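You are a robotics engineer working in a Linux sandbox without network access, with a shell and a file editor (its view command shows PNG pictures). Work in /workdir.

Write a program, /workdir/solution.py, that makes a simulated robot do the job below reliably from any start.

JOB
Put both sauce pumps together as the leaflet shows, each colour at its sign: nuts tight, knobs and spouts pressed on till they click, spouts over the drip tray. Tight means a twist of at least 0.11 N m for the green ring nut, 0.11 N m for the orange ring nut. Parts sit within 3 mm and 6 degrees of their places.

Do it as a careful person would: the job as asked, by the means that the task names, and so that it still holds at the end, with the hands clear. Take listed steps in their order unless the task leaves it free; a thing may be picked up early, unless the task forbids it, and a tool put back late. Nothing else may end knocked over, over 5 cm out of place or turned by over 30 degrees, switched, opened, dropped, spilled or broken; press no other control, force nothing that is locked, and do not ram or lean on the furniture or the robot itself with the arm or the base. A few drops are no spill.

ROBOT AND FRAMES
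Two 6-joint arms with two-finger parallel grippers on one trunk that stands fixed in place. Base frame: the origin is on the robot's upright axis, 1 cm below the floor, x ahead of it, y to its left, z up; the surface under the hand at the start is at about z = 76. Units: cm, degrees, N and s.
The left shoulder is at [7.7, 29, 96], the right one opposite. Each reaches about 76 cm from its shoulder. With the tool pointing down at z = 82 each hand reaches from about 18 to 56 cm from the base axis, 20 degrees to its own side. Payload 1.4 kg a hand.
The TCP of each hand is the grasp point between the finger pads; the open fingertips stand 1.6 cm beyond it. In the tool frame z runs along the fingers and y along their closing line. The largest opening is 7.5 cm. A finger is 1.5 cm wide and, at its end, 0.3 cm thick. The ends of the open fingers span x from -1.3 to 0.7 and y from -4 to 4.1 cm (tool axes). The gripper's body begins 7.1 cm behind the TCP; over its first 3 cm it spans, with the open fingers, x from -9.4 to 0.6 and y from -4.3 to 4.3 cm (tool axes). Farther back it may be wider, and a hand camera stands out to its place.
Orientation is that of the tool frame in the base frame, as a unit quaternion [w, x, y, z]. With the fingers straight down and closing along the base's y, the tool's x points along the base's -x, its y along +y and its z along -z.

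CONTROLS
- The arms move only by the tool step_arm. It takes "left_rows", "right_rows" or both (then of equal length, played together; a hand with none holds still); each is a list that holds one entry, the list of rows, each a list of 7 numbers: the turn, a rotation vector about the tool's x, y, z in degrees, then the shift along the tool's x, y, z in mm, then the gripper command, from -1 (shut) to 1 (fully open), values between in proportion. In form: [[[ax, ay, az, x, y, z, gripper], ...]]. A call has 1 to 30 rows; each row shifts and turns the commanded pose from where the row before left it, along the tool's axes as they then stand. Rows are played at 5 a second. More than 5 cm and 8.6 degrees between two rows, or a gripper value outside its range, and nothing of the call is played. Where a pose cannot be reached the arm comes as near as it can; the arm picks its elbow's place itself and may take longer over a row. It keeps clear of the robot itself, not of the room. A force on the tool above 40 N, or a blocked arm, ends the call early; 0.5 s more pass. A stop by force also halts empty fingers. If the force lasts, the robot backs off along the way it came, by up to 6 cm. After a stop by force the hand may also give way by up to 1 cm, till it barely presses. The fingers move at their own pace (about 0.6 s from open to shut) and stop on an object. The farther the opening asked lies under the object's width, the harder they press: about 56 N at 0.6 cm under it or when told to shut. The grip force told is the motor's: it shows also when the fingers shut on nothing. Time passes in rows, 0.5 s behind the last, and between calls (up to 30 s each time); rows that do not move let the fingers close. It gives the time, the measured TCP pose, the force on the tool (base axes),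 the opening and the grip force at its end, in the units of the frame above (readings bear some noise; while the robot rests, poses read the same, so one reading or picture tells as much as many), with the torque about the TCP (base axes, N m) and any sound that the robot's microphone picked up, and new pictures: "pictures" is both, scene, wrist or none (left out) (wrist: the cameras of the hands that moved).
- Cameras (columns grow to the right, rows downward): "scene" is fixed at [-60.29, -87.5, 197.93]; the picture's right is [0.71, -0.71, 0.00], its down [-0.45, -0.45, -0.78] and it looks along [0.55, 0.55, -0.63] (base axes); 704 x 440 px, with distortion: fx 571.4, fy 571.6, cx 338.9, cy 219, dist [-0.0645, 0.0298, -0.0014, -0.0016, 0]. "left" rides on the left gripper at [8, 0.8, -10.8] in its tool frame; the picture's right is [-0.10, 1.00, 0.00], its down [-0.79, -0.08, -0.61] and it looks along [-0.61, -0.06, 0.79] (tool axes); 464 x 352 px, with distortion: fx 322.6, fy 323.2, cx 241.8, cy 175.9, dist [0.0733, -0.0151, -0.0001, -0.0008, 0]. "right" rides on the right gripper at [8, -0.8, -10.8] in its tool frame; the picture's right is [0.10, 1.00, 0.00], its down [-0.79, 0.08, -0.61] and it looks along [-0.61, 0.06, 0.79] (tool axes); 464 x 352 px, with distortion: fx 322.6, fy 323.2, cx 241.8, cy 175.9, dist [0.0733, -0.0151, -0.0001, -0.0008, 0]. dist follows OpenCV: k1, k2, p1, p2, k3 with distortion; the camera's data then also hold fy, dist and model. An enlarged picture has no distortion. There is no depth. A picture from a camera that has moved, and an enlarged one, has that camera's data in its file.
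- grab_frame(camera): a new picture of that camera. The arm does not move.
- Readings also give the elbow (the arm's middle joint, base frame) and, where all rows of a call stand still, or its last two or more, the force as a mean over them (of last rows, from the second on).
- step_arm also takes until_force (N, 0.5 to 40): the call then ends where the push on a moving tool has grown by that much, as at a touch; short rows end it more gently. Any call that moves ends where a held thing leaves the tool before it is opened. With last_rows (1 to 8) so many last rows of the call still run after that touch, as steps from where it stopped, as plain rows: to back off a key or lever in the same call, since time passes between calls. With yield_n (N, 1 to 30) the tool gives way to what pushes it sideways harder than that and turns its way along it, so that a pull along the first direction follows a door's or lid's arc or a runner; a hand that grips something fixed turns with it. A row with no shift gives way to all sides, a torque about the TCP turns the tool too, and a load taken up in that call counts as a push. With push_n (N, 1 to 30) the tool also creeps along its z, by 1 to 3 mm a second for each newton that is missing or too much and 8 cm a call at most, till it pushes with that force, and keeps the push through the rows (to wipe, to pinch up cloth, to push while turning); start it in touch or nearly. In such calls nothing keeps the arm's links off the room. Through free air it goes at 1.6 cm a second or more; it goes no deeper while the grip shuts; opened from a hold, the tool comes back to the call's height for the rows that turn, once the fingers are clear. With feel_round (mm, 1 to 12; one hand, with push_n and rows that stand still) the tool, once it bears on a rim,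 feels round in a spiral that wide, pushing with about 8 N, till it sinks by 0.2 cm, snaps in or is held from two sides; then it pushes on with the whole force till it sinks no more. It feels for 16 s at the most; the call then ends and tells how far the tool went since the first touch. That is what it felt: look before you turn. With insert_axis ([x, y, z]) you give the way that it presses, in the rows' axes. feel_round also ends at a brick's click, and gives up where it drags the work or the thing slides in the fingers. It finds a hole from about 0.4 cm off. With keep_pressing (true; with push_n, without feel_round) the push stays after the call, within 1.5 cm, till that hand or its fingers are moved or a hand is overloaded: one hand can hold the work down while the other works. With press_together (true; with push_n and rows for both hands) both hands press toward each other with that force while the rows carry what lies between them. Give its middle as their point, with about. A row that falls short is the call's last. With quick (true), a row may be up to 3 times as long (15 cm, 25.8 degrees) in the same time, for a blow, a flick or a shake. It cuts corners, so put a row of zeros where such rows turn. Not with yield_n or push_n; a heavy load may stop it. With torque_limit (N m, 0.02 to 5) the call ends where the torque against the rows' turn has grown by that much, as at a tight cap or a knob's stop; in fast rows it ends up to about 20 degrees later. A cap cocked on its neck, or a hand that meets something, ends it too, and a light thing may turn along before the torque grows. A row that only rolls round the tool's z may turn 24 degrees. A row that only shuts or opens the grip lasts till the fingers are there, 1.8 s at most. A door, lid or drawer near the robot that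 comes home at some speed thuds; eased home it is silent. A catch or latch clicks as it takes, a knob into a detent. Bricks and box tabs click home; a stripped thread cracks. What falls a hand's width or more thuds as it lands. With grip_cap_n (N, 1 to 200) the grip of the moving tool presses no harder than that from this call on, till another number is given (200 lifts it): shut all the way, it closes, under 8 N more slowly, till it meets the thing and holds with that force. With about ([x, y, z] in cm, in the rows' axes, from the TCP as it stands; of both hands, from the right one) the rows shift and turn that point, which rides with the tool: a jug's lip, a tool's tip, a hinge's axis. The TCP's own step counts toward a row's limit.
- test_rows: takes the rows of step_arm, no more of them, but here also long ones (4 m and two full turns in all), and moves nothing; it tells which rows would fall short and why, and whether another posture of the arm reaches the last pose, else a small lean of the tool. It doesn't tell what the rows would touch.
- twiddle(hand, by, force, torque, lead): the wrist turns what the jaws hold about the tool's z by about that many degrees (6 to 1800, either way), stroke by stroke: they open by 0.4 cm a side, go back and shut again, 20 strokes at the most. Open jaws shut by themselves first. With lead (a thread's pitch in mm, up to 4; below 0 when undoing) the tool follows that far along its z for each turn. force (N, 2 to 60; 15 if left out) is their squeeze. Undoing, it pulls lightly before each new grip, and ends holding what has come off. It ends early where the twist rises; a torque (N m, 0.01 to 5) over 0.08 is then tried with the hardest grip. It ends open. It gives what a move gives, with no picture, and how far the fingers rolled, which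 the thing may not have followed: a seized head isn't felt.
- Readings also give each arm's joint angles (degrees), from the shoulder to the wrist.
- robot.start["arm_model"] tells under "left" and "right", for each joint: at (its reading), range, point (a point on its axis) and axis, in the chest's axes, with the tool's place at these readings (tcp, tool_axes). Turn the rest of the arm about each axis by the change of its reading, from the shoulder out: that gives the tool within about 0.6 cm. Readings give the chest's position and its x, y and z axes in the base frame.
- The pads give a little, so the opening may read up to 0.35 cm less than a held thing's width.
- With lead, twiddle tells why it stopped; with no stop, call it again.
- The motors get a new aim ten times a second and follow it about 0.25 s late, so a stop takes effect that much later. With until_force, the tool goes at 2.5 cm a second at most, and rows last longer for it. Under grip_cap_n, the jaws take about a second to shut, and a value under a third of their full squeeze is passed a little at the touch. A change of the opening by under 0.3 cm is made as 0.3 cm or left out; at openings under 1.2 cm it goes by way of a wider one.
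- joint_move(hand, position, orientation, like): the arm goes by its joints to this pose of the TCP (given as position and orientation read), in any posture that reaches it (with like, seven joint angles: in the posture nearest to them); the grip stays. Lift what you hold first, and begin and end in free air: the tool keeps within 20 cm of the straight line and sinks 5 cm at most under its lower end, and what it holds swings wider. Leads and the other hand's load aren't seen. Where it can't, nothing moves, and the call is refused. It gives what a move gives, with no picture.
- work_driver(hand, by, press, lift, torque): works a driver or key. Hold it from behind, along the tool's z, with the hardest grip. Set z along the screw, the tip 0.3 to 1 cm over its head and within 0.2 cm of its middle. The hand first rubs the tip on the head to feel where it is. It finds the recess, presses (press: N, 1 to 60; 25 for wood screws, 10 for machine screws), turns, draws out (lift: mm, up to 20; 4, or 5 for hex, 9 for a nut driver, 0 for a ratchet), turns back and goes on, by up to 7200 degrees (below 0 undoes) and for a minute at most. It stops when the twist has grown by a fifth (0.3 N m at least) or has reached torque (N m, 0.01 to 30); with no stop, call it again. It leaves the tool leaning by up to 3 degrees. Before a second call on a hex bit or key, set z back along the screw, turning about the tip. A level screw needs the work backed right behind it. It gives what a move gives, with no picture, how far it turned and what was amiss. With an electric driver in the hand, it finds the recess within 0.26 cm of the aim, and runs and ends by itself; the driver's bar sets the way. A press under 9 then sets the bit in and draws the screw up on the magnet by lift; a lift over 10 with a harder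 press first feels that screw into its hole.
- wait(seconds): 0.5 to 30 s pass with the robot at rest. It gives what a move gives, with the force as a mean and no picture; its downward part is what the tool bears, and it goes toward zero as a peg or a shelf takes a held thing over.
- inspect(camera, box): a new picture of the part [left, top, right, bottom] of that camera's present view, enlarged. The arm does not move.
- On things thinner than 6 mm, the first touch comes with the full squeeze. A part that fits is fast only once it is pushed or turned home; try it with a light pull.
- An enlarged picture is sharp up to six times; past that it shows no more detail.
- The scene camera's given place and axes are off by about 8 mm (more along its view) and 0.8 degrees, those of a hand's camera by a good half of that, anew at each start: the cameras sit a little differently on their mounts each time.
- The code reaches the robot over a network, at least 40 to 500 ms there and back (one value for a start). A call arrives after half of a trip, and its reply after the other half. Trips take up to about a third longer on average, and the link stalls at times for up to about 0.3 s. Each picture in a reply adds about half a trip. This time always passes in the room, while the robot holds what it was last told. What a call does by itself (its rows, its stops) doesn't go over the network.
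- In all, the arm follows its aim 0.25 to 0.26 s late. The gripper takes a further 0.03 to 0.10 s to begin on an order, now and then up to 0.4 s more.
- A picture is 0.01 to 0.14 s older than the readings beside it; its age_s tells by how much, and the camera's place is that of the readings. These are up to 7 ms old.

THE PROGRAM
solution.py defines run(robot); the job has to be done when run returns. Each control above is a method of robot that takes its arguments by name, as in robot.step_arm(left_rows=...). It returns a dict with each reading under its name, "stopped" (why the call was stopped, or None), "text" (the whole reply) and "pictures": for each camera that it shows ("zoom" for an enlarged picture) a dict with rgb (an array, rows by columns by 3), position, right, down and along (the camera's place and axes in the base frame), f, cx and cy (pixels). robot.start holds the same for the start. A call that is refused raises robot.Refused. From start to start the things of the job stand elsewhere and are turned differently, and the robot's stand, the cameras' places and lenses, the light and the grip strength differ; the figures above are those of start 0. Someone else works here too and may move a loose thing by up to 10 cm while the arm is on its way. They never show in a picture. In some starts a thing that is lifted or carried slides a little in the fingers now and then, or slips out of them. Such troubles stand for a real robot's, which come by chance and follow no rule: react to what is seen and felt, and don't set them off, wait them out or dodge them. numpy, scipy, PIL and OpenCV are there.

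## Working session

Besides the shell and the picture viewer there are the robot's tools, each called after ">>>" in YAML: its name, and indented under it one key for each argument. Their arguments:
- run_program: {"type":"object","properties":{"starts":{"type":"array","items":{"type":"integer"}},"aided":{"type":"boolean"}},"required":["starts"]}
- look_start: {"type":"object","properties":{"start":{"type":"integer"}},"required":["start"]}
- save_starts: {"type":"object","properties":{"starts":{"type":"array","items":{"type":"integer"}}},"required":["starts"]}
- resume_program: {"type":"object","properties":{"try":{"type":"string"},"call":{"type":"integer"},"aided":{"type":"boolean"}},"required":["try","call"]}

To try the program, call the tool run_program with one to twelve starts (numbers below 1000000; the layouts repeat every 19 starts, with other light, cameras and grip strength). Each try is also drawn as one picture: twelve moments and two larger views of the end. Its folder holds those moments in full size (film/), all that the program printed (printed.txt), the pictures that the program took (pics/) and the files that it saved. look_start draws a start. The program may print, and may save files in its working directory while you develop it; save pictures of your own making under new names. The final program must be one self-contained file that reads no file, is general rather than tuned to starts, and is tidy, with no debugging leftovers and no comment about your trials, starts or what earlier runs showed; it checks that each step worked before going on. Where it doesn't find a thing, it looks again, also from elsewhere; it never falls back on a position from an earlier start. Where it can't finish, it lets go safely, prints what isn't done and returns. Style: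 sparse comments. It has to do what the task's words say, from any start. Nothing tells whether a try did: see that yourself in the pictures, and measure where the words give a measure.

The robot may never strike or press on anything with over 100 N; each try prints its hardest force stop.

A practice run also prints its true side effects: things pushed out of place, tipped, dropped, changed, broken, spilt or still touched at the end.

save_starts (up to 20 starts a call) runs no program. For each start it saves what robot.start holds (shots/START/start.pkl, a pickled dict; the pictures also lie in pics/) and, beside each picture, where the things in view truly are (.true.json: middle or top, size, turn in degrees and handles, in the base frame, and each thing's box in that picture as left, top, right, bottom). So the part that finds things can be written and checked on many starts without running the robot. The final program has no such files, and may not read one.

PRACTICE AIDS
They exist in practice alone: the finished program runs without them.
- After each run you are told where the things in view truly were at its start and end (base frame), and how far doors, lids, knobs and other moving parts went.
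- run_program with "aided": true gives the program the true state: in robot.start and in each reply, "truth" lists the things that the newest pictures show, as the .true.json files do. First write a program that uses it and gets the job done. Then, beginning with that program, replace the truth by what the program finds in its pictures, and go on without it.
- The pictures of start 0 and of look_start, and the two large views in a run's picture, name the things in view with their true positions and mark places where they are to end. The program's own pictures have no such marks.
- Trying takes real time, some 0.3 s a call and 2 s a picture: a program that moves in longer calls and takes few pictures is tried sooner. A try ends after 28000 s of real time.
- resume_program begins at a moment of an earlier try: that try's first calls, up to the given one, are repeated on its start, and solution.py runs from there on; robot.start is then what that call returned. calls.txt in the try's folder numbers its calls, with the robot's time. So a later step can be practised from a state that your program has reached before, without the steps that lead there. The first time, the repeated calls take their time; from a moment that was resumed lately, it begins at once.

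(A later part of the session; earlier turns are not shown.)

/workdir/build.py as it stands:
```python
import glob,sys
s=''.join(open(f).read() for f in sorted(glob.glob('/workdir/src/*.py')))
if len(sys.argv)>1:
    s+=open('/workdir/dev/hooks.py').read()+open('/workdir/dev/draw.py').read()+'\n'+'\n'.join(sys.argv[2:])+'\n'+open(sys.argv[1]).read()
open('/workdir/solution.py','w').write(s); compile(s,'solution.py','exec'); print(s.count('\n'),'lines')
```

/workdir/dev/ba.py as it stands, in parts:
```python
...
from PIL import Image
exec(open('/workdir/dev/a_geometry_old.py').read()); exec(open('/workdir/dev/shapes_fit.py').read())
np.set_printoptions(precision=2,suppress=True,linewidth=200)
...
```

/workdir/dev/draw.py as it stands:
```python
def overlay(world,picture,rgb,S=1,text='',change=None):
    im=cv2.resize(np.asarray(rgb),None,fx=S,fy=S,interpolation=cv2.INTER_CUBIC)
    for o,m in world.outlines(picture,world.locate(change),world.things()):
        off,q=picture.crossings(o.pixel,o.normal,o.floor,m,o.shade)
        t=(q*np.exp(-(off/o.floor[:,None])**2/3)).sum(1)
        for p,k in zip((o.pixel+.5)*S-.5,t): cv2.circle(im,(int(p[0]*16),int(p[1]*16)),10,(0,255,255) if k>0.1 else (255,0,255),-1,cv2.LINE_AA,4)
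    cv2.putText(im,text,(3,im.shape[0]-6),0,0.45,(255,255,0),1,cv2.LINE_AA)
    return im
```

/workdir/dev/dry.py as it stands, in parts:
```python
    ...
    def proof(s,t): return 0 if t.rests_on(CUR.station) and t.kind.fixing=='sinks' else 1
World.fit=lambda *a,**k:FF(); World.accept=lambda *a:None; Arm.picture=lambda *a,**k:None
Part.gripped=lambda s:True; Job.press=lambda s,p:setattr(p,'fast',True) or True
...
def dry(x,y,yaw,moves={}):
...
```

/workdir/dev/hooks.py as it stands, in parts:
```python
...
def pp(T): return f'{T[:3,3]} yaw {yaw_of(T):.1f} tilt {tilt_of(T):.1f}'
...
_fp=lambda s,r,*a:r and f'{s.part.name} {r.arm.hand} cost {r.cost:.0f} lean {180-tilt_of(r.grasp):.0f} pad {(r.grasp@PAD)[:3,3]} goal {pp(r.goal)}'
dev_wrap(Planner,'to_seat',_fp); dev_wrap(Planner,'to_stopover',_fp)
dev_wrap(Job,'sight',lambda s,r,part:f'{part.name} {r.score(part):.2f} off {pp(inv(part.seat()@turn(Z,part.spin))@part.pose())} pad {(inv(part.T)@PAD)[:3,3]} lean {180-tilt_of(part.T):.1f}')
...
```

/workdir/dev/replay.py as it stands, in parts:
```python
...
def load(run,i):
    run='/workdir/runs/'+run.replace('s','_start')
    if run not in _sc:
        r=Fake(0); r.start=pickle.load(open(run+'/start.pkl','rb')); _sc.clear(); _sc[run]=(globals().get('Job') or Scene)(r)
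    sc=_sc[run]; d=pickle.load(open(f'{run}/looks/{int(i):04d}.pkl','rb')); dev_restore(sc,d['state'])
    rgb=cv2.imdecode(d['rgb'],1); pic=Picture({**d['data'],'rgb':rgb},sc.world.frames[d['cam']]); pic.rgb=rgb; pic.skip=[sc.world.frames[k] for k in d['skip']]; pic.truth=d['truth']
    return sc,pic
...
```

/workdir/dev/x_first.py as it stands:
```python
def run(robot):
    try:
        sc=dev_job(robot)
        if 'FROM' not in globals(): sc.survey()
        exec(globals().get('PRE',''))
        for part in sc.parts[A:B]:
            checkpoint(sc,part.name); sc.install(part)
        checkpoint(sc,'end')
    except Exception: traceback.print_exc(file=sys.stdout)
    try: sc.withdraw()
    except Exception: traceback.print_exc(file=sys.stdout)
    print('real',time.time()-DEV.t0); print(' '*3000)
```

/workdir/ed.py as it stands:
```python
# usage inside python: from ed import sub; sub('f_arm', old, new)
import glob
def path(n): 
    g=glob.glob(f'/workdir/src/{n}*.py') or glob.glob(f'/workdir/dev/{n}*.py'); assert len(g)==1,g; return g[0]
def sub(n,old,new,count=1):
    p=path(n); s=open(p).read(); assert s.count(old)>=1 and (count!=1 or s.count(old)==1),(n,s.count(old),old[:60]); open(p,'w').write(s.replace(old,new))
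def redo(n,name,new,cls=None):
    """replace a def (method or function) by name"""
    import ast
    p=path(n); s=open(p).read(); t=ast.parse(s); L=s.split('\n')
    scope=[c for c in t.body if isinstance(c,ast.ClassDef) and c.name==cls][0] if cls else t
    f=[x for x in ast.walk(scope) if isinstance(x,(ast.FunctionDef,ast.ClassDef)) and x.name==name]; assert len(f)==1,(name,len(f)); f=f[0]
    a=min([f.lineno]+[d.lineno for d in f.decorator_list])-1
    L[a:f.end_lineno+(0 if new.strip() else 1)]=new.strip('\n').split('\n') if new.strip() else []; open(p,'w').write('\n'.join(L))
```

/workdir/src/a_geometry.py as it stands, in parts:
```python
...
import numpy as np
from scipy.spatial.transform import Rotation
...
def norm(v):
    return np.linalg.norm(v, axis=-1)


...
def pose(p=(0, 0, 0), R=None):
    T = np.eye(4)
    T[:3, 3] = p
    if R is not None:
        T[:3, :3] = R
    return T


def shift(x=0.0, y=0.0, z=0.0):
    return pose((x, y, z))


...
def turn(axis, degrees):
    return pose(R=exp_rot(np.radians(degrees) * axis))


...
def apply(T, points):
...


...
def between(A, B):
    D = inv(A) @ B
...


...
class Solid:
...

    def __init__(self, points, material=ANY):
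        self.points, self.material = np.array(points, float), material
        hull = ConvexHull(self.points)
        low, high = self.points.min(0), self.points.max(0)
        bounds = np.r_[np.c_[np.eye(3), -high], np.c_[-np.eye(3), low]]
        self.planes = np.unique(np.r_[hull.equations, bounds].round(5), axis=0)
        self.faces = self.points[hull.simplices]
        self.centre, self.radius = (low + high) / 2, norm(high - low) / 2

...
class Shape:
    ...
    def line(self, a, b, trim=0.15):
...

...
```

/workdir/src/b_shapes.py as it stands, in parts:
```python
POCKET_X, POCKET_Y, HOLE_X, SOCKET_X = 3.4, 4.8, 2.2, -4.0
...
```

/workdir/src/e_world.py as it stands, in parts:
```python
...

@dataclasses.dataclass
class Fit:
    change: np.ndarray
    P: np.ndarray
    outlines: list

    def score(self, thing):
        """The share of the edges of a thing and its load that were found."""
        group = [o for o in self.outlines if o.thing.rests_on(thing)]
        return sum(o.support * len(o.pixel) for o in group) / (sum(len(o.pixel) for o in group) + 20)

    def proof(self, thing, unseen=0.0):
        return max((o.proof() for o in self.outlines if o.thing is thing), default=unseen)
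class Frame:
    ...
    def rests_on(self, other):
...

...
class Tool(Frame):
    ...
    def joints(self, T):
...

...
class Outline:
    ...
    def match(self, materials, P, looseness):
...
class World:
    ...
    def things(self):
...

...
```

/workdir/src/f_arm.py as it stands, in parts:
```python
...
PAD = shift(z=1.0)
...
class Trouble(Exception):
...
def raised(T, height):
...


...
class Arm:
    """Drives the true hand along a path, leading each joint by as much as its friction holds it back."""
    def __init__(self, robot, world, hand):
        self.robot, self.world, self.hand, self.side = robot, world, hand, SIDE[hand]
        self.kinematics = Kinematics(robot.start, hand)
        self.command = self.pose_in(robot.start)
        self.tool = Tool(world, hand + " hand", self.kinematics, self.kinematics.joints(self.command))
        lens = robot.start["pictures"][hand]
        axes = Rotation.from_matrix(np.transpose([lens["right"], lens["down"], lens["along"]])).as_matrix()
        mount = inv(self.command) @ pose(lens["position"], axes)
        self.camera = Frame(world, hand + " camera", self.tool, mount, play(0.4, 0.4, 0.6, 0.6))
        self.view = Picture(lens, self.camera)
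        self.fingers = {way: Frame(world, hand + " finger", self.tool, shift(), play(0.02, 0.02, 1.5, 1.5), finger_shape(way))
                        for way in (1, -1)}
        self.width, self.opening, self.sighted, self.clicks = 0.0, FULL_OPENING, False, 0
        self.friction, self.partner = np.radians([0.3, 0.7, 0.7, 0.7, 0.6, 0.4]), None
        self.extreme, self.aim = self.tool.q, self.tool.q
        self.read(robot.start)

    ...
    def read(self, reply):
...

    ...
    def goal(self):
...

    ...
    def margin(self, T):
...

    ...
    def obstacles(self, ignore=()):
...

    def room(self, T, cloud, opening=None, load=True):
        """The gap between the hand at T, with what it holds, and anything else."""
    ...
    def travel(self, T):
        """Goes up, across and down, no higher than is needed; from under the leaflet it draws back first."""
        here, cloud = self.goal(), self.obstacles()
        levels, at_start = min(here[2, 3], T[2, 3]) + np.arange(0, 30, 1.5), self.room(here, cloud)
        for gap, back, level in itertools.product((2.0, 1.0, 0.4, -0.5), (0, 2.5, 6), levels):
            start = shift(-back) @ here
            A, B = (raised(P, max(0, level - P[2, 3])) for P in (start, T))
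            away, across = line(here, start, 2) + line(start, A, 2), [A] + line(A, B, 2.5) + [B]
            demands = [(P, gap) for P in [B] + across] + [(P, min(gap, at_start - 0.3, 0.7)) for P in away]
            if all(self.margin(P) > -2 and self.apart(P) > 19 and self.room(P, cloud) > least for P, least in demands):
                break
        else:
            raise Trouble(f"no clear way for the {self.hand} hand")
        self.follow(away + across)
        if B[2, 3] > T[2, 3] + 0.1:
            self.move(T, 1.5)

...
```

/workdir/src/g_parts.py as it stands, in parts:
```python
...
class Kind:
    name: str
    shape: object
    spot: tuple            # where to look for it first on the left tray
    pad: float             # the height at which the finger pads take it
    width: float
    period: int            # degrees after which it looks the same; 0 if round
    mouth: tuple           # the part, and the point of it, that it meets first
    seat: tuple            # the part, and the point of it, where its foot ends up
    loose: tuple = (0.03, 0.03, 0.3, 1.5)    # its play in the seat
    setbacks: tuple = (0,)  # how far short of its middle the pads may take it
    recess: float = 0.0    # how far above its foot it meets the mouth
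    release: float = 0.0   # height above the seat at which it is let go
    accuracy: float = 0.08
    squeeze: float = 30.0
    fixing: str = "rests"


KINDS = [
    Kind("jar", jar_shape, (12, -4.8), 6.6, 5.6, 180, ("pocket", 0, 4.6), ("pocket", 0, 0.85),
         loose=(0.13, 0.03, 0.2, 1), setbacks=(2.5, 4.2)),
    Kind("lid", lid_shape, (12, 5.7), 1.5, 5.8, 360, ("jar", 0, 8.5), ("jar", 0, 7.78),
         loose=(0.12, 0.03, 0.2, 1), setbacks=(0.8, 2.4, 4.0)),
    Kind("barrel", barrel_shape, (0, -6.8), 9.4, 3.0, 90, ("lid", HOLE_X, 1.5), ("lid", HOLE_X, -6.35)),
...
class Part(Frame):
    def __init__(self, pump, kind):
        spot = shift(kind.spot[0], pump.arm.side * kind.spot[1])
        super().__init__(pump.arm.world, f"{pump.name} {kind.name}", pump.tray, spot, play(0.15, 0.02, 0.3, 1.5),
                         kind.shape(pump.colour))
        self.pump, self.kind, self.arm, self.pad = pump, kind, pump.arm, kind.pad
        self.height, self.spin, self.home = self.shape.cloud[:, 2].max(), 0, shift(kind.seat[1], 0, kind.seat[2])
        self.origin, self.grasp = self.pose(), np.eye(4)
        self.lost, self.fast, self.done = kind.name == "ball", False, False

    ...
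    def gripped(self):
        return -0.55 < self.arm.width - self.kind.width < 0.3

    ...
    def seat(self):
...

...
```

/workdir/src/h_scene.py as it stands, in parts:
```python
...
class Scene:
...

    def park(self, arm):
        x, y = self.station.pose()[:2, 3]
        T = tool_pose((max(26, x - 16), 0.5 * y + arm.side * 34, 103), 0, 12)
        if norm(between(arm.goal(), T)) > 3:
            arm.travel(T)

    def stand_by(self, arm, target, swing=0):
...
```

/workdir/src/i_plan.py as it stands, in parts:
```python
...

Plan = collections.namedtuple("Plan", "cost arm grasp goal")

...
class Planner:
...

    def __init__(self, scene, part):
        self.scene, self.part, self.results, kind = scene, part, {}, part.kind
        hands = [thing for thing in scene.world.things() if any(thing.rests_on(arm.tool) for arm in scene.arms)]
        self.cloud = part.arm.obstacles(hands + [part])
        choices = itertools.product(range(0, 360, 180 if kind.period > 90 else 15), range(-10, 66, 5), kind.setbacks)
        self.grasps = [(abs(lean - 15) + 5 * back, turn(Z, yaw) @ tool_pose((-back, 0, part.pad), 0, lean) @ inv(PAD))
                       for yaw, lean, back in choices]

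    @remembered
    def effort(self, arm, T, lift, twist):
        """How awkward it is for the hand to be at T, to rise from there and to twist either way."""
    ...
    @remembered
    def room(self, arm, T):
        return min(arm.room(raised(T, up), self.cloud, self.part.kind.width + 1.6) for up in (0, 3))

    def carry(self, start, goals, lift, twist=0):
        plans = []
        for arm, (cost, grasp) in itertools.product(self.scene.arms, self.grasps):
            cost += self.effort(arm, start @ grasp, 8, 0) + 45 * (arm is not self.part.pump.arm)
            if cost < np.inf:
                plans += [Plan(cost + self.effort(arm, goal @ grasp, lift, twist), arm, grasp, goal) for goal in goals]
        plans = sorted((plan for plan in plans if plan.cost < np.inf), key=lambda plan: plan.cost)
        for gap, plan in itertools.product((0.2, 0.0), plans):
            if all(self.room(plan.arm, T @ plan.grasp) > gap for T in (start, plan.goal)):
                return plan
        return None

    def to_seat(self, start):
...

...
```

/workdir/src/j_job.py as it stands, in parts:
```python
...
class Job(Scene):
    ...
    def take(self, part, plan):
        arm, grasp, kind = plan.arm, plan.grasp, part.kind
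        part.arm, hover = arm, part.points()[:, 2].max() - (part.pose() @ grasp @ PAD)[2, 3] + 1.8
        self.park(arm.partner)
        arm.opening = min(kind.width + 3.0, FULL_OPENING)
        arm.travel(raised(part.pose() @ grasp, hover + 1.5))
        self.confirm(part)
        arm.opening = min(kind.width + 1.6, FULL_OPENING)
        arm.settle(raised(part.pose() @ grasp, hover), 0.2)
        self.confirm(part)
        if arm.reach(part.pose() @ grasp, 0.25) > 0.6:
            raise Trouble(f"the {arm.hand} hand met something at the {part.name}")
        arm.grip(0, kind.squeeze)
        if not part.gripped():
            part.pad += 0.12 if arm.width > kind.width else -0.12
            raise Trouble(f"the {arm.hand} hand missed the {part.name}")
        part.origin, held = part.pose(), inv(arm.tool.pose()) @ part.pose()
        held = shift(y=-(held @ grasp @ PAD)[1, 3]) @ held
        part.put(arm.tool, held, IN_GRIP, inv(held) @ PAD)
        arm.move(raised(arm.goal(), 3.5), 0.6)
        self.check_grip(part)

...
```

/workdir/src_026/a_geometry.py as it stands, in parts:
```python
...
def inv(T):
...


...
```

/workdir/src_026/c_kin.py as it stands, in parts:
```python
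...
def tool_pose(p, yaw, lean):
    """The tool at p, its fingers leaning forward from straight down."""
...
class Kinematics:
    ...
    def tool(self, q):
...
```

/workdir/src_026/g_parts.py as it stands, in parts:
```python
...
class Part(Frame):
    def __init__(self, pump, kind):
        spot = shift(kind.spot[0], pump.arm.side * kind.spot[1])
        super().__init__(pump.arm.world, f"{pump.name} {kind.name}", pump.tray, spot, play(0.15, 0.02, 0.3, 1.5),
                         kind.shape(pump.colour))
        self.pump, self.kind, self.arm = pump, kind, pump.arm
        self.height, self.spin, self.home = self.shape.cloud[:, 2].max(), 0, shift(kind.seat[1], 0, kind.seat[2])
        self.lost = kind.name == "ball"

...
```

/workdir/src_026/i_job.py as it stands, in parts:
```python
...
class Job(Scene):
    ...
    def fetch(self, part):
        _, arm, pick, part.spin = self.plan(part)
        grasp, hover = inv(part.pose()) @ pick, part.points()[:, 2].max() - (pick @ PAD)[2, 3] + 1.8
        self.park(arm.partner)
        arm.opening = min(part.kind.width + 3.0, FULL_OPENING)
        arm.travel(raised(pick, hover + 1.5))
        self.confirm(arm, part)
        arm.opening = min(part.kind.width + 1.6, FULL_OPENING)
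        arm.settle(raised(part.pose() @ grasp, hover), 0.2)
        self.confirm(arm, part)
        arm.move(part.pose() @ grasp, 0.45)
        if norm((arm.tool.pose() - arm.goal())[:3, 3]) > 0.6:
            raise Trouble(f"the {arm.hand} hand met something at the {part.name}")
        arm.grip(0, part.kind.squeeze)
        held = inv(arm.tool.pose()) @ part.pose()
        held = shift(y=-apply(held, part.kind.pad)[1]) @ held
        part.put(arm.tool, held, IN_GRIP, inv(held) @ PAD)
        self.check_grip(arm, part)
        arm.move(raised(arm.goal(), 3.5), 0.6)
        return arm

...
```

```bash
cd /workdir && sed -i 's/^World.fit=lambda \*a,\*\*k:FF();/World.fit=Scene.fit=lambda *a,**k:FF();/' dev/dry.py; export OMP_NUM_THREADS=1 OPENBLAS_NUM_THREADS=1; time (python3 dev/dry.py 50.5,16,4 55,17,8 56,17,-8 35,17,8 2>&1 | tail -8 & python3 dev/dry.py 57,0,0 56,-12,8 33,0,0 '45,3,0,{2:turn(Z,180),3:turn(Z,170)}' 2>&1 | tail -8; wait)
```

```text
(50.5, 16, 4) ostroke56
(55, 17, 8) FAIL orange lid: no way to take the orange lid oball:l30/61 ospri:l35/67 onut:l40/72 FAIL orange nut: no clear way for the left hand ocoll:l35/68 oknob:l40/72
(56, 17, -8) ojar:l45/94 FAIL orange lid: no way to take the orange lid oball:l30/64 onut:l35/67 ocoll:l35/68 oknob:l35/68 ospou:l55/95 FAIL orange spout: no clear way for the left hand
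(35, 17, 8)
(57, 0, 0)
(56, -12, 8) RELAY glid 2s gstroke56
(33, 0, 0)
(45, 3, 0) RELAY glid 0s FAIL green lid: no clear way for the left hand RELAY olid 0s FAIL orange lid: no clear way for the right hand
real	0m50.087s
user	1m37.102s
sys	0m0.092s
```

```bash
cd /workdir && cat > e.py <<'E'
__name__='x'; exec(open('/workdir/dev/dry.py').read())
_tr=Arm.travel
def travel(s,T):
    try: _tr(s,T)
    except Trouble:
        here,cloud=s.goal(),s.obstacles(); print('here',pp(here),'to',pp(T),'partner',s.partner.goal()[:3,3])
        for level in min(here[2,3],T[2,3])+np.arange(0,30,4.5):
            A,B=(raised(P,max(0,level-P[2,3])) for P in (here,T)); ac=[A]+line(A,B,2.5)
            print(f'  {level:.0f} margin {min(map(s.margin,ac)):.0f} ({s.margin(A):.0f},{s.margin(B):.0f}) apart {min(map(s.apart,ac)):.0f} room {min(s.room(P,cloud) for P in ac):.1f}')
        raise
Arm.travel=travel
dry(55,17,8); dry(56,17,-8); dry(45,3,0,{2:turn(Z,180)})
E
python3 e.py; python3 - <<'E'
import json,glob
for i in range(8):
    t=json.load(open(glob.glob(f'/workdir/shots/{i}/pics/*scene.true.json')[0])); t=t if isinstance(t,list) else t.get('things',t)
    print(i,[(x['centre'],x['yaw']) for x in t if 'station' in x['name']])
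E
```

```text
here [59.38 22.59 96.3 ] yaw 173.0 tilt 150.0 to [ 47.7  -15.98  81.57] yaw 128.0 tilt 140.0 partner [ 39.  -25.5 103. ]
  82 margin 25 (25,32) apart 18 room 1.2
  86 margin 25 (25,26) apart 17 room 1.4
  91 margin 15 (25,15) apart 16 room 1.7
  95 margin -8 (25,-8) apart 16 room 0.3
  100 margin -8 (8,-8) apart 15 room -1.4
  104 margin -8 (-8,-8) apart 15 room -0.5
  109 margin -8 (-8,-8) apart 16 room -0.2
(55, 17, 8) FAIL orange lid: no way to take the orange lid oball:l30/61 ospri:l35/67 onut:l40/72 FAIL orange nut: no clear way for the left hand ocoll:l35/68 oknob:l40/72
here [55.51 21.92 95.41] yaw 172.0 tilt 145.0 to [ 50.61 -15.47  85.83] yaw 172.0 tilt 125.0 partner [ 40.  -25.5 103. ]
  86 margin 30 (50,30) apart 14 room 0.6
  90 margin 23 (50,23) apart 12 room -0.8
  95 margin 9 (50,9) apart 12 room -2.0
  99 margin -8 (41,-8) apart 12 room -1.3
  104 margin -8 (29,-8) apart 13 room -2.7
  108 margin -8 (4,-8) apart 15 room -2.8
  113 margin -8 (-8,-8) apart 16 room -1.7
(56, 17, -8) ojar:l45/94 FAIL orange lid: no way to take the orange lid oball:l30/64 onut:l35/67 ocoll:l35/68 oknob:l35/68 ospou:l55/95 FAIL orange spout: no clear way for the left hand
here [50.5  24.64 82.54] yaw 90.0 tilt 160.0 to [50.5  22.61 82.9 ] yaw -90.0 tilt 175.0 partner [ 29.  -32.5 103. ]
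  83 margin -61 (32,22) apart 56 room -1.6
  87 margin -61 (23,20) apart 55 room -0.4
  92 margin -61 (13,11) apart 55 room 0.8
  96 margin -61 (2,-1) apart 55 room 2.0
  101 margin -61 (-16,-23) apart 55 room 3.0
  105 margin -61 (-25,-27) apart 54 room 3.0
  110 margin -61 (-28,-30) apart 53 room 3.0
(45, 3, 0) RELAY glid 0s FAIL green lid: no clear way for the left hand
0 [([35.5, 2.5, 78.3], -94.0)]
1 [([45.5, 3.3, 77.1], -94.0)]
2 [([47.4, 1.0, 77.1], -83.0)]
3 [([38.2, 17.4, 77.4], -88.0)]
4 [([51.0, 15.2, 76.9], -86.0)]
5 [([55.3, -2.0, 76.6], -95.0)]
6 [([47.3, -6.0, 77.6], -97.0)]
7 [([50.7, -3.2, 76.4], -94.0)]
```

```bash
cd /workdir && cp e.py dev/dry_why.py && cat > e.py <<'E'
from ed import *
sub('a_geometry','import ConvexHull, cKDTree','import ConvexHull')
redo('i_plan','to_stopover','''
    def vacant(self, rest):
        around, own = apply(inv(rest), self.cloud), self.part.shape.cloud[:, :2]
        around = around[around[:, 2] > 0.25, :2]
        return not ((around > own.min(0) - 0.6) & (around < own.max(0) + 0.6)).all(1).any()

    def to_stopover(self):
        """A way to a free place from which the part can be taken on to its seat."""
        part, period = self.part, self.part.kind.period
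        places = [self.scene.station.pose() @ shift(-13.9, y) for y in (0, -4, 4)]
        for y, x, pump in itertools.product(range(-8, 11, 3), (-4, -8, 0, 4, 8, 12), self.scene.pumps):
            places.append(pump.tray.pose() @ shift(x, pump.arm.side * y))
        rests = [place @ turn(Z, yaw) for yaw in ((0, 30, -30, 90, -90) if period > 90 else (0,)) for place in places]
        for rest in filter(self.vacant, rests):
            plan = self.carry(part.pose(), [rest @ turn(Z, spin) for spin in range(0, 360, period or 15)], 5)
            if plan and self.to_seat(rest):
                return plan
        raise Trouble(f"no way to take the {part.name}")
''')
redo('h_scene','park','''
    def park(self, arm):
        T = tool_pose((28, arm.side * max(34, 34 + arm.side * self.station.pose()[1, 3] / 2), 102), 0, 12)
        if norm(between(arm.goal(), T)) > 3:
            arm.travel(T)
''')
sub('f_arm','''            away, across = line(here, start, 2) + line(start, A, 2), [A] + line(A, B, 2.5) + [B]
''','''            halfway = pose((A + B)[:3, 3] / 2, self.kinematics.tool((self.tool.joints(A) + self.tool.joints(B)) / 2)[:3, :3])
            away, across = line(here, start, 2) + line(start, A, 2), [A] + line(A, halfway) + line(halfway, B) + [B]
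''')
E
python3 e.py; sed -i '$d' dev/dry_why.py; echo 'for a in sys.argv[1:]: dry(*eval(a))' >> dev/dry_why.py;  export OMP_NUM_THREADS=1 OPENBLAS_NUM_THREADS=1; time (python3 dev/dry_why.py 55,17,8 56,17,-8 56,-17,0 '54,8,0,{2:turn(Z,180),3:turn(Z,170)}' '38,-8,0,{2:turn(Z,180),3:turn(Z,170)}' 2>&1 | tail -22 & python3 dev/dry_why.py 60,0,0 32,-15,8 52,-15,-8 '45,3,0,{2:turn(Z,180),3:turn(Z,170)}' '50,10,0,{2:shift(2,1)@turn(Z,90),3:shift(2,-1)@turn(Z,90)}' 2>&1 | tail -22; wait)
```

```text
(60, 0, 0) gstroke64 ostroke64
(32, -15, 8) gball:l10/98 gspri:r50/126 FAIL green nut: no way to take the green nut FAIL green collar: no way to take the green collar gknob:r10/81
(52, -15, -8) gnut:r40/71 gcoll:r30/63 gknob:r35/67
(45, 3, 0) RELAY glid 1s glid:r25/92 RELAY olid 1s
(50, 10, 0) FAIL green lid: no way to take the green lid FAIL orange lid: no way to take the orange lid
(55, 17, 8) FAIL orange lid: no way to take the orange lid oball:l30/61 ospri:l35/67 onut:l40/72 ocoll:l35/68 oknob:l40/72
(56, 17, -8) ojar:l45/94 RELAY olid 3s olid:l15/99 oball:l30/64 onut:l35/67 ocoll:l35/68 oknob:l35/68 ospou:l55/95
(56, -17, 0) gjar:r50/102 RELAY glid 2s glid:r20/111 gball:r35/67 gspri:r35/66 gnut:r40/71 gcoll:r40/71 gknob:r40/71
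(54, 8, 0) FAIL green lid: no way to take the green lid RELAY olid 1s olid:l25/93
(38, -8, 0) RELAY glid 1s glid:r10/82 RELAY olid 1s
real	1m10.418s
user	2m8.923s
sys	0m0.092s
```

```bash
cd /workdir && python3 - <<'E'
import json,glob,numpy as np
for i in range(8):
    seen={}
    for f in glob.glob(f'/workdir/shots/{i}/pics/*.true.json'):
        t=json.load(open(f)); t=t if isinstance(t,list) else t.get('things',t)
        for x in t: seen[(x['name'],tuple(x['centre']))]=x
    st=[x for x in seen.values() if 'station' in x['name']][0]; a=np.radians(st['yaw']+90); R=np.array([[np.cos(a),np.sin(a)],[-np.sin(a),np.cos(a)]])
    print(i,' '.join(f"{x['name'].split()[-1][:4]}({p[0]+2.5:.0f},{p[1]:.0f}){(x['yaw']-st['yaw']+180)%360-180:.0f}" for x in seen.values() if x is not st for p in [R@(np.array(x['centre'][:2])-st['centre'][:2])]))
E
```

```text
0 jar(13,18)2 lid(12,29)2 barr(1,16)2 ball(-6,12)102 spri(-9,20)2 pist(0,23)2 coll(-9,26)2 jar(14,-17)2 lid(14,-28)2 barr(2,-16)2 ball(-5,-15)117 pist(2,-22)2 coll(-7,-26)2 nut(-9,32)2 knob(-3,28)2
1 jar(11,18)2 lid(11,28)2 barr(-1,15)2 ball(-11,-1)-63 spri(-10,20)2 pist(-1,22)2 coll(-10,26)2 jar(12,-18)0 lid(12,-28)0 barr(0,-16)0 ball(-5,-15)-5 spri(-9,-21)0 pist(0,-23)0 coll(-9,-26)0 nut(-10,32)2
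2 jar(12,18)0 lid(12,28)0 barr(-5,15)-63 ball(-10,5)-139 spri(-9,21)0 pist(0,23)0 coll(-9,26)0 jar(14,-17)0 lid(14,-28)0 barr(-2,-13)-12 ball(-7,-15)0 spri(-7,-20)0 pist(2,-22)0 coll(-7,-26)0 nut(-9,32)0
3 jar(7,18)3 lid(7,28)3 barr(-14,1)174 spri(-14,20)3 pist(-5,22)3 coll(-14,25)3 jar(9,-17)3 lid(10,-28)3 barr(-3,-16)3 ball(-10,-18)-154 spri(-12,-22)3 pist(-3,-23)3 coll(-11,-27)3 nut(-15,31)3 knob(-9,27)3
4 jar(12,18)0 lid(12,28)0 barr(0,16)0 ball(-8,13)-103 spri(-9,21)0 pist(0,23)0 coll(-9,26)0 jar(12,-18)0 lid(12,-28)0 barr(-0,-16)0 ball(-11,3)166 spri(-9,-21)0 pist(-0,-22)0 coll(-9,-26)0 nut(-9,32)0
5 jar(11,18)-1 lid(11,28)-1 barr(-7,15)126 ball(6,13)-179 spri(-10,21)-1 pist(-1,23)-1 coll(-10,27)-1 jar(12,-18)0 lid(12,-28)0 barr(-0,-16)0 ball(-9,-15)0 spri(-9,-21)0 pist(-0,-22)0 coll(-9,-26)0 nut(-10,33)-1
6 jar(12,18)0 lid(12,28)0 barr(-0,16)0 ball(-10,1)-126 spri(-9,21)0 pist(-0,22)0 coll(-9,26)0 jar(12,-18)0 lid(12,-28)0 barr(0,-16)0 ball(-6,-17)31 spri(-9,-21)0 pist(0,-23)0 coll(-9,-26)0 nut(-9,32)0
7 jar(15,18)-3 lid(15,28)-3 barr(3,16)-3 ball(-10,-3)19 spri(-6,22)-3 pist(3,23)-3 coll(-6,27)-3 jar(14,-17)175 lid(12,-30)-4 barr(-3,-15)107 ball(-8,-16)-4 spri(-9,-21)-4 pist(0,-24)-4 coll(-9,-27)-4 nut(-5,33)-3
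```

```bash
cd /workdir && cat > e.py <<'E'
from ed import *
import re
s=open(path('g_parts')).read()
s=s.replace('''@dataclasses.dataclass
class Kind:''','''@dataclasses.dataclass
class Grip:
    """Where the finger pads can take a part."""
    z: float
    width: float
    x: float = 0.0
    every: int = 15        # degrees between the sides from which they can come
    penalty: float = 0.0


@dataclasses.dataclass
class Kind:''').replace('''    pad: float             # the height at which the finger pads take it
    width: float
''','''    grips: list
''').replace('''    setbacks: tuple = (0,)  # how far short of its middle the pads may take it
''','').replace('''KINDS = [''','''JAR_GRIPS = [Grip(6.6, 5.6, x, 180) for x in (-4.2, -2.5, 2.5, 4.2)]
LID_GRIPS = [Grip(1.5, 5.8, x, 180) for x in (-4, -2.4, -0.8, 0.8, 2.4, 4)] + [Grip(2.6, 2.36, SOCKET_X, penalty=25)]
KINDS = [''').replace('6.6, 5.6, 180, (','JAR_GRIPS, 180, (').replace('1.5, 5.8, 360, (','LID_GRIPS, 360, (').replace(', setbacks=(2.5, 4.2)','').replace(', setbacks=(0.8, 2.4, 4.0)','')
s=re.sub(r'(_shape, \([^)]*\)), ([\d.]+), ([\d.]+),',r'\1, [Grip(\2, \3)],',s)
s=s.replace('self.pump, self.kind, self.arm, self.pad = pump, kind, pump.arm, kind.pad','self.pump, self.kind, self.arm = pump, kind, pump.arm')
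s=s.replace('self.origin, self.grasp = self.pose(), np.eye(4)','self.origin, self.grasp, self.width, self.higher = self.pose(), np.eye(4), kind.grips[0].width, 0.0').replace('self.kind.width','self.width')
open(path('g_parts'),'w').write(s)
redo('i_plan','__init__','''
    def __init__(self, scene, part):
        self.scene, self.part, self.results, self.grasps = scene, part, {}, []
        hands = [thing for thing in scene.world.things() if any(thing.rests_on(arm.tool) for arm in scene.arms)]
        self.cloud = part.arm.obstacles(hands + [part])
        for grip in part.kind.grips:
            for yaw, lean in itertools.product(range(0, 360, grip.every), range(-30, 66, 5)):
                cost = grip.penalty + abs(lean - 15) + 7 * abs(grip.x) + 2 * grip.x * np.cos(np.radians(yaw))
                self.grasps.append((cost, tool_pose((grip.x, 0, grip.z + part.higher), yaw, lean) @ inv(PAD), grip.width))
''')
sub('i_plan','"cost arm grasp goal"','"cost arm grasp width goal"')
sub('i_plan','def room(self, arm, T):','def room(self, arm, T, width):'); sub('i_plan','self.part.kind.width','width')
sub('i_plan','(cost, grasp) in','(cost, grasp, width) in'); sub('i_plan','arm, grasp, goal)','arm, grasp, width, goal)'); sub('i_plan','T @ plan.grasp)','T @ plan.grasp, plan.width)')
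sub('j_job','''        arm, grasp, kind = plan.arm, plan.grasp, part.kind
        part.arm, hover = arm, part''','''        arm, grasp = plan.arm, plan.grasp
        part.arm, part.width = arm, plan.width
        hover = part''')
sub('j_job','arm.grip(0, kind.squeeze)','arm.grip(0, part.kind.squeeze)'); sub('j_job','part.pad +=','part.higher +=')
s=open(path('j_job')).read(); s=s.replace('.kind.width','.width').replace('kind.width','part.width'); open(path('j_job'),'w').write(s)
E
python3 e.py; export OMP_NUM_THREADS=1 OPENBLAS_NUM_THREADS=1; time (python3 dev/dry_why.py 55,17,8 '54,8,0,{2:turn(Z,180),3:turn(Z,170)}' '55,-2,-5,{2:turn(Z,180),3:turn(Z,170)}' 2>&1 | tail -22 & python3 dev/dry_why.py 32,-15,8 35,-12,-8 '50,10,0,{2:shift(2,1)@turn(Z,90),3:shift(2,-1)@turn(Z,90)}' 2>&1 | tail -22; wait)
```

```text
here [18.91 -1.49 81.41] yaw -172.0 tilt 155.0 to [36.49 -9.63 90.87] yaw 23.0 tilt 155.0 partner [ 28.  -41.5 102. ]
  81 margin -23 (8,14) apart 24 room -1.7
  86 margin -26 (9,14) apart 24 room 0.4
  90 margin -29 (16,14) apart 25 room 1.5
  95 margin -33 (7,3) apart 24 room 3.0
  99 margin -37 (-3,-15) apart 23 room 3.0
  104 margin -42 (-14,-19) apart 24 room 3.0
  108 margin -45 (-29,-23) apart 25 room 3.0
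(32, -15, 8) gball:l25/94 FAIL green ball: no clear way for the left hand gspri:r50/126 FAIL green nut: no way to take the green nut FAIL green collar: no way to take the green collar gknob:r10/81
(35, -12, -8)
(50, 10, 0) glid:l35/105 olid:r50/108
(55, 17, 8) oball:l30/61 ospri:l35/67 onut:l40/72 ocoll:l35/68 oknob:l40/72
(54, 8, 0) RELAY glid 1s RELAY olid 1s olid:r50/116
(55, -2, -5) RELAY glid 1s glid:l30/85 RELAY olid 1s olid:r35/106
real	0m45.684s
user	1m29.211s
sys	0m0.092s
```

```bash
cd /workdir && python3 - <<'E'
from ed import *
sub('i_plan','abs(lean - 15) + 7','abs(lean - 15) - min(lean, 0) + 7')
E
python3 build.py dev/x_first.py 'A,B=0,20' && python3 -m pyflakes solution.py 2>&1 | head
```

```text
1937 lines
python3.13: No module named pyflakes
```

>>> run_program:
  starts: [22,23,24,26]
  aided: true

```text
start 22: the program ran to its end; ended at 453 s after 224 calls; force stops 0; side effects: none; picture: runs/027_start22/film.png
truly, at the start (base frame, cm): sauce station middle [38.2, 17.4, 77.4], turned -88.0 degrees; sauce jar middle [42.3, 35.5, 79.9], turned -85.0 degrees; green jar lid middle [41.3, 46.0, 77.0], turned -85.0 degrees; green pump barrel middle [22.0, 17.9, 80.0], turned 86.0 degrees; pump spring middle [21.1, 36.6, 77.6], turned -85.0 degrees; green piston middle [29.9, 39.2, 79.9], turned -85.0 degrees; portion collar middle [20.6, 42.0, 76.4], turned -85.0 degrees; sauce jar middle [45.5, 0.3, 79.9], turned -85.0 degrees; orange jar lid middle [46.5, -10.2, 77.0], turned -85.0 degrees; orange pump barrel middle [33.4, 1.1, 80.5], turned -85.0 degrees; valve ball middle [26.1, -1.0, 76.4], turned 118.0 degrees; pump spring middle [24.9, -4.7, 77.6], turned -85.0 degrees; orange piston middle [34.0, -5.6,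 79.9], turned -85.0 degrees; portion collar middle [25.4, -10.1, 76.4], turned -85.0 degrees; green ring nut middle [20.0, 48.0, 76.5], turned -85.0 degrees; green pump knob middle [25.9, 44.0, 76.9], turned -85.0 degrees
truly, at the end (base frame, cm): sauce station middle [38.2, 17.4, 77.4], turned -88.0 degrees; sauce jar middle [41.5, 22.3, 80.2], turned -89.0 degrees; green jar lid middle [41.5, 22.3, 85.1], turned -89.0 degrees; green pump barrel middle [22.9, 23.0, 77.3], turned -150.0 degrees; valve ball middle [28.5, 36.9, 76.4], turned 16.0 degrees; pump spring middle [21.1, 36.6, 77.6], turned -85.0 degrees; green piston middle [29.9, 39.2, 79.9], turned -85.0 degrees; portion collar middle [20.6, 42.0, 76.4], turned -85.0 degrees; sauce jar middle [41.7, 12.8, 80.2], turned -88.0 degrees; orange jar lid middle [41.7, 12.8, 85.1], turned -88.0 degrees; orange pump barrel middle [33.4, 1.1, 80.5], turned -85.0 degrees; valve ball middle [26.1, -1.0, 76.4], turned 118.0 degrees; pump spring middle [24.9, -4.7, 77.6], turned -85.0 degrees; orange piston middle [34.0, -5.6, 79.9], turned -85.0 degrees; portion collar middle [25.4, -10.1, 76.4], turned -85.0 degrees; green ring nut middle [20.0, 48.0, 76.5], turned -85.0 degrees

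start 23: the program ran to its end; ended at 871 s after 399 calls; force stops 0; side effects: none; picture: runs/027_start23/film.png
truly, at the start (base frame, cm): sauce station middle [51.0, 15.3, 77.7], turned -86.0 degrees; sauce jar middle [59.3, 33.5, 80.2], turned -86.0 degrees; green jar lid middle [58.7, 44.0, 77.3], turned -86.0 degrees; green pump barrel middle [47.5, 30.8, 80.8], turned -86.0 degrees; valve ball middle [39.3, 27.9, 76.7], turned 171.0 degrees; pump spring middle [38.2, 35.2, 77.9], turned -86.0 degrees; green piston middle [47.1, 37.6, 80.2], turned -86.0 degrees; portion collar middle [37.9, 40.7, 76.7], turned -86.0 degrees; sauce jar middle [61.6, -1.8, 80.2], turned -86.0 degrees; orange jar lid middle [62.2, -12.3, 77.3], turned -86.0 degrees; orange pump barrel middle [49.4, -0.6, 80.8], turned -86.0 degrees; valve ball middle [37.7, 17.3, 76.2], turned 80.0 degrees; pump spring middle [40.8, -6.1, 77.9], turned -86.0 degrees; orange piston middle [49.9, -7.4, 80.2], turned -86.0 degrees; portion collar middle [41.1, -11.6, 76.7], turned -86.0 degrees; green ring nut middle [37.5, 46.7, 76.8], turned -86.0 degrees
truly, at the end (base frame, cm): sauce station middle [51.0, 15.3, 77.7], turned -86.0 degrees; sauce jar middle [54.1, 20.3, 80.5], turned -86.0 degrees; green jar lid middle [54.0, 20.3, 85.4], turned -86.0 degrees; green pump barrel middle [56.2, 20.5, 82.6], turned -86.0 degrees; valve ball middle [56.2, 20.5, 79.0], turned 30.0 degrees; pump spring middle [56.1, 20.5, 82.0], turned -102.0 degrees; green piston middle [47.1, 37.6, 80.2], turned -86.0 degrees; portion collar middle [37.9, 40.7, 76.7], turned -86.0 degrees; sauce jar middle [54.7, 10.8, 80.5], turned -86.0 degrees; orange jar lid middle [54.8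, 10.8, 85.4], turned -86.0 degrees; orange pump barrel middle [57.0, 10.9, 82.6], turned -86.0 degrees; valve ball middle [57.0, 10.9, 79.0], turned 54.0 degrees; pump spring middle [40.8, -6.1, 77.9], turned -86.0 degrees; orange piston middle [49.9, -7.4, 80.2], turned -86.0 degrees; portion collar middle [41.1, -11.6, 76.7], turned -86.0 degrees; green ring nut middle [37.5, 46.7, 76.8], turned -86.0 degrees

start 24: the program ran to its end; ended at 1011 s after 483 calls; force stops 0; side effects: none; picture: runs/027_start24/film.png
truly, at the start (base frame, cm): sauce station middle [55.3, -2.0, 77.5], turned -95.0 degrees; sauce jar middle [65.3, 14.9, 79.9], turned -96.0 degrees; green jar lid middle [66.5, 25.3, 77.1], turned -96.0 degrees; green pump barrel middle [47.1, 13.3, 80.5], turned 31.0 degrees; valve ball middle [59.9, 10.3, 76.5], turned 86.0 degrees; pump spring middle [44.8, 20.1, 77.7], turned -96.0 degrees; green piston middle [53.9, 21.0, 79.9], turned -96.0 degrees; portion collar middle [45.4, 25.6, 76.5], turned -96.0 degrees; sauce jar middle [63.1, -20.5, 79.9], turned -95.0 degrees; orange jar lid middle [62.1, -30.9, 77.1], turned -95.0 degrees; orange pump barrel middle [51.3, -17.4, 80.5], turned -95.0 degrees; valve ball middle [42.4, -16.0, 76.5], turned -95.0 degrees; pump spring middle [41.9, -21.5, 77.7], turned -95.0 degrees; orange piston middle [50.7, -24.1, 79.9], turned -95.0 degrees; portion collar middle [41.4, -27.0, 76.5], turned -95.0 degrees; green ring nut middle [46.0, 31.6, 76.5], turned -96.0 degrees
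truly, at the end (base frame, cm): sauce station middle [55.3, -2.0, 77.5], turned -95.0 degrees; sauce jar middle [59.2, 2.6, 80.2], turned -95.0 degrees; green jar lid middle [59.3, 2.6, 85.2], turned -95.0 degrees; green pump barrel middle [61.4, 2.5, 82.3], turned -6.0 degrees; pump spring middle [61.3, 2.4, 81.8], turned -109.0 degrees; green piston middle [53.5, 22.4, 79.9], turned -98.0 degrees; portion collar middle [45.1, 26.4, 76.5], turned -98.0 degrees; sauce jar middle [58.1, -7.1, 80.2], turned -96.0 degrees; orange jar lid middle [58.1, -7.1, 85.2], turned -96.0 degrees; orange pump barrel middle [60.3, -7.3, 82.3], turned -96.0 degrees; orange piston middle [50.7, -24.1, 79.9], turned -95.0 degrees; portion collar middle [41.4, -26.9, 76.5], turned -95.0 degrees; green ring nut middle [45.9, 32.3, 76.5], turned -98.0 degrees; green pump knob middle [50.7, 27.0, 76.9], turned -98.0 degrees; green spout middle [54.7, 31.6, 78.8], turned -108.0 degrees; orange ring nut middle [40.8, -32.9, 76.5], turned -95.0 degrees

start 26: the program ran to its end; ended at 2372 s after 986 calls; force stops 0; side effects: none; picture: runs/027_start26/film.png
truly, at the start (base frame, cm): sauce station middle [50.7, -3.2, 76.7], turned -94.0 degrees; sauce jar middle [64.2, 13.6, 79.2], turned -97.0 degrees; green jar lid middle [65.5, 24.0, 76.3], turned -97.0 degrees; green pump barrel middle [52.0, 13.1, 79.8], turned -97.0 degrees; valve ball middle [37.6, -5.7, 75.2], turned -75.0 degrees; pump spring middle [43.7, 19.1, 76.9], turned -97.0 degrees; green piston middle [52.9, 19.8, 79.2], turned -97.0 degrees; portion collar middle [44.4, 24.6, 75.7], turned -97.0 degrees; sauce jar middle [60.6, -20.8, 79.2], turned 81.0 degrees; orange jar lid middle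 [57.9, -33.7, 76.3], turned -98.0 degrees; orange pump barrel middle [44.1, -17.9, 79.8], turned 13.0 degrees; valve ball middle [38.8, -18.0, 75.7], turned -98.0 degrees; pump spring middle [38.1, -23.5, 76.9], turned -98.0 degrees; orange piston middle [46.7, -26.5, 79.2], turned -98.0 degrees; portion collar middle [37.3, -28.9, 75.7], turned -98.0 degrees; green ring nut middle [45.1, 30.5, 75.8], turned -97.0 degrees
truly, at the end (base frame, cm): sauce station middle [50.7, -3.2, 76.7], turned -94.0 degrees; sauce jar middle [54.5, 1.3, 79.5], turned -95.0 degrees; green jar lid middle [54.5, 1.3, 84.4], turned -95.0 degrees; green pump barrel middle [56.8, 1.1, 81.6], turned -95.0 degrees; pump spring middle [56.8, 1.2, 81.0], turned -123.0 degrees; green piston middle [56.9, 1.1, 87.3], turned -143.0 degrees; portion collar middle [56.9, 1.2, 87.7], turned -109.0 degrees; sauce jar middle [53.8, -8.2, 79.5], turned 85.0 degrees; orange jar lid middle [53.8, -8.2, 84.4], turned -95.0 degrees; orange pump barrel middle [55.9, -8.3, 81.6], turned -5.0 degrees; portion collar middle [55.9, -8.2, 87.7], turned -84.0 degrees; green ring nut middle [56.8, 1.1, 86.1], turned -139.0 degrees; green pump knob middle [56.9, 1.1, 91.6], turned -125.0 degrees; green spout middle [48.1, 2.5, 87.7], turned -109.0 degrees; orange ring nut middle [55.9, -8.3, 86.1], turned -65.0 degrees; orange pump knob middle [55.9, -8.2, 91.6], turned -65.0 degrees
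```

```bash
cd /workdir; cat > tro.sh <<'E'
#!/bin/bash
# troubles of a batch
for d in runs/$1_start*; do echo "--- $d $(grep '^==' $d/printed.txt | tail -1)"; awk '/\[[0-9]+\]/{match($0,/\[[0-9]+\]/); c=substr($0,RSTART,RLENGTH)} /^Trouble|Error|step_arm: [^N]|Stopping|Not fitted/ || (/heard/ && !/snap/){print c, $0}' $d/printed.txt | sed -E 's/ +/ /g' | cut -c1-${2:-230}; done
E
chmod +x tro.sh; ./tro.sh 027
```

```text
--- runs/027_start22 == green barrel @call 187 t=352 real=375
[196] Trouble: the green barrel is not in the left hand.
[207] Trouble: no place for the left hand to look from.
[218] Trouble: no place for the left hand to look from.
[220] Trouble: no place for the left hand to look from.
[221] Trouble: no place for the left hand to look from.
[222] Trouble: no place for the left hand to look from.
[223] Trouble: no place for the left hand to look from.
--- runs/027_start23 == orange spring @call 342 t=758 real=826
[294] Trouble: the orange ball was not where it had been.
[350] Trouble: the orange spring was not where it had been.
[358] Trouble: the orange spring was not where it had been.
[366] Trouble: the orange spring was not where it had been.
[374] Trouble: the orange spring was not where it had been.
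[382] Trouble: the orange spring was not where it had been.
[390] Trouble: the orange spring was not where it had been.
[398] Trouble: the orange spring was not where it had been.
--- runs/027_start24 == green piston @call 475 t=934 real=1096
[258] Trouble: the left hand missed the green ball.
[271] Trouble: the green ball is not in the left hand.
[321] Trouble: the green ball was not where it had been.
[330] Trouble: the left hand missed the green ball.
[340] Trouble: the left hand missed the green ball.
[350] Trouble: the green ball was not where it had been.
[421] Trouble: the green piston was not where it had been.
[475] Trouble: no way to take the green piston.
[476] Trouble: no way to take the green piston.
[477] Trouble: no way to take the green piston.
[478] Trouble: no way to take the green piston.
[479] Trouble: no way to take the green piston.
[480] Trouble: no way to take the green piston.
[481] Trouble: no way to take the green piston.
--- runs/027_start26 == green spout @call 926 t=2232 real=3363
[65] Trouble: the green jar was not where it had been.
[261] [261] step_arm: stopped in row 1 (right hand): the held thing left the tool; the commanded pose is now the measured one ['stopped in row 1 (right hand): the held thing left the tool; the commanded pose is now the measured on
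[261] Trouble: stopped in row 1 (right hand): the held thing left the tool; the commanded pose is now the measured one.
[332] Trouble: the right hand missed the orange ball.
[426] Trouble: the green spout was not where it had been.
[966] Trouble: the green spout is not properly in its place.
[969] Trouble: the green spout is not properly in its place.
[972] Trouble: the green spout is not properly in its place.
[975] Trouble: the green spout is not properly in its place.
[978] Trouble: the green spout is not properly in its place.
[981] Trouble: the green spout is not properly in its place.
[984] Trouble: the green spout is not properly in its place.
```

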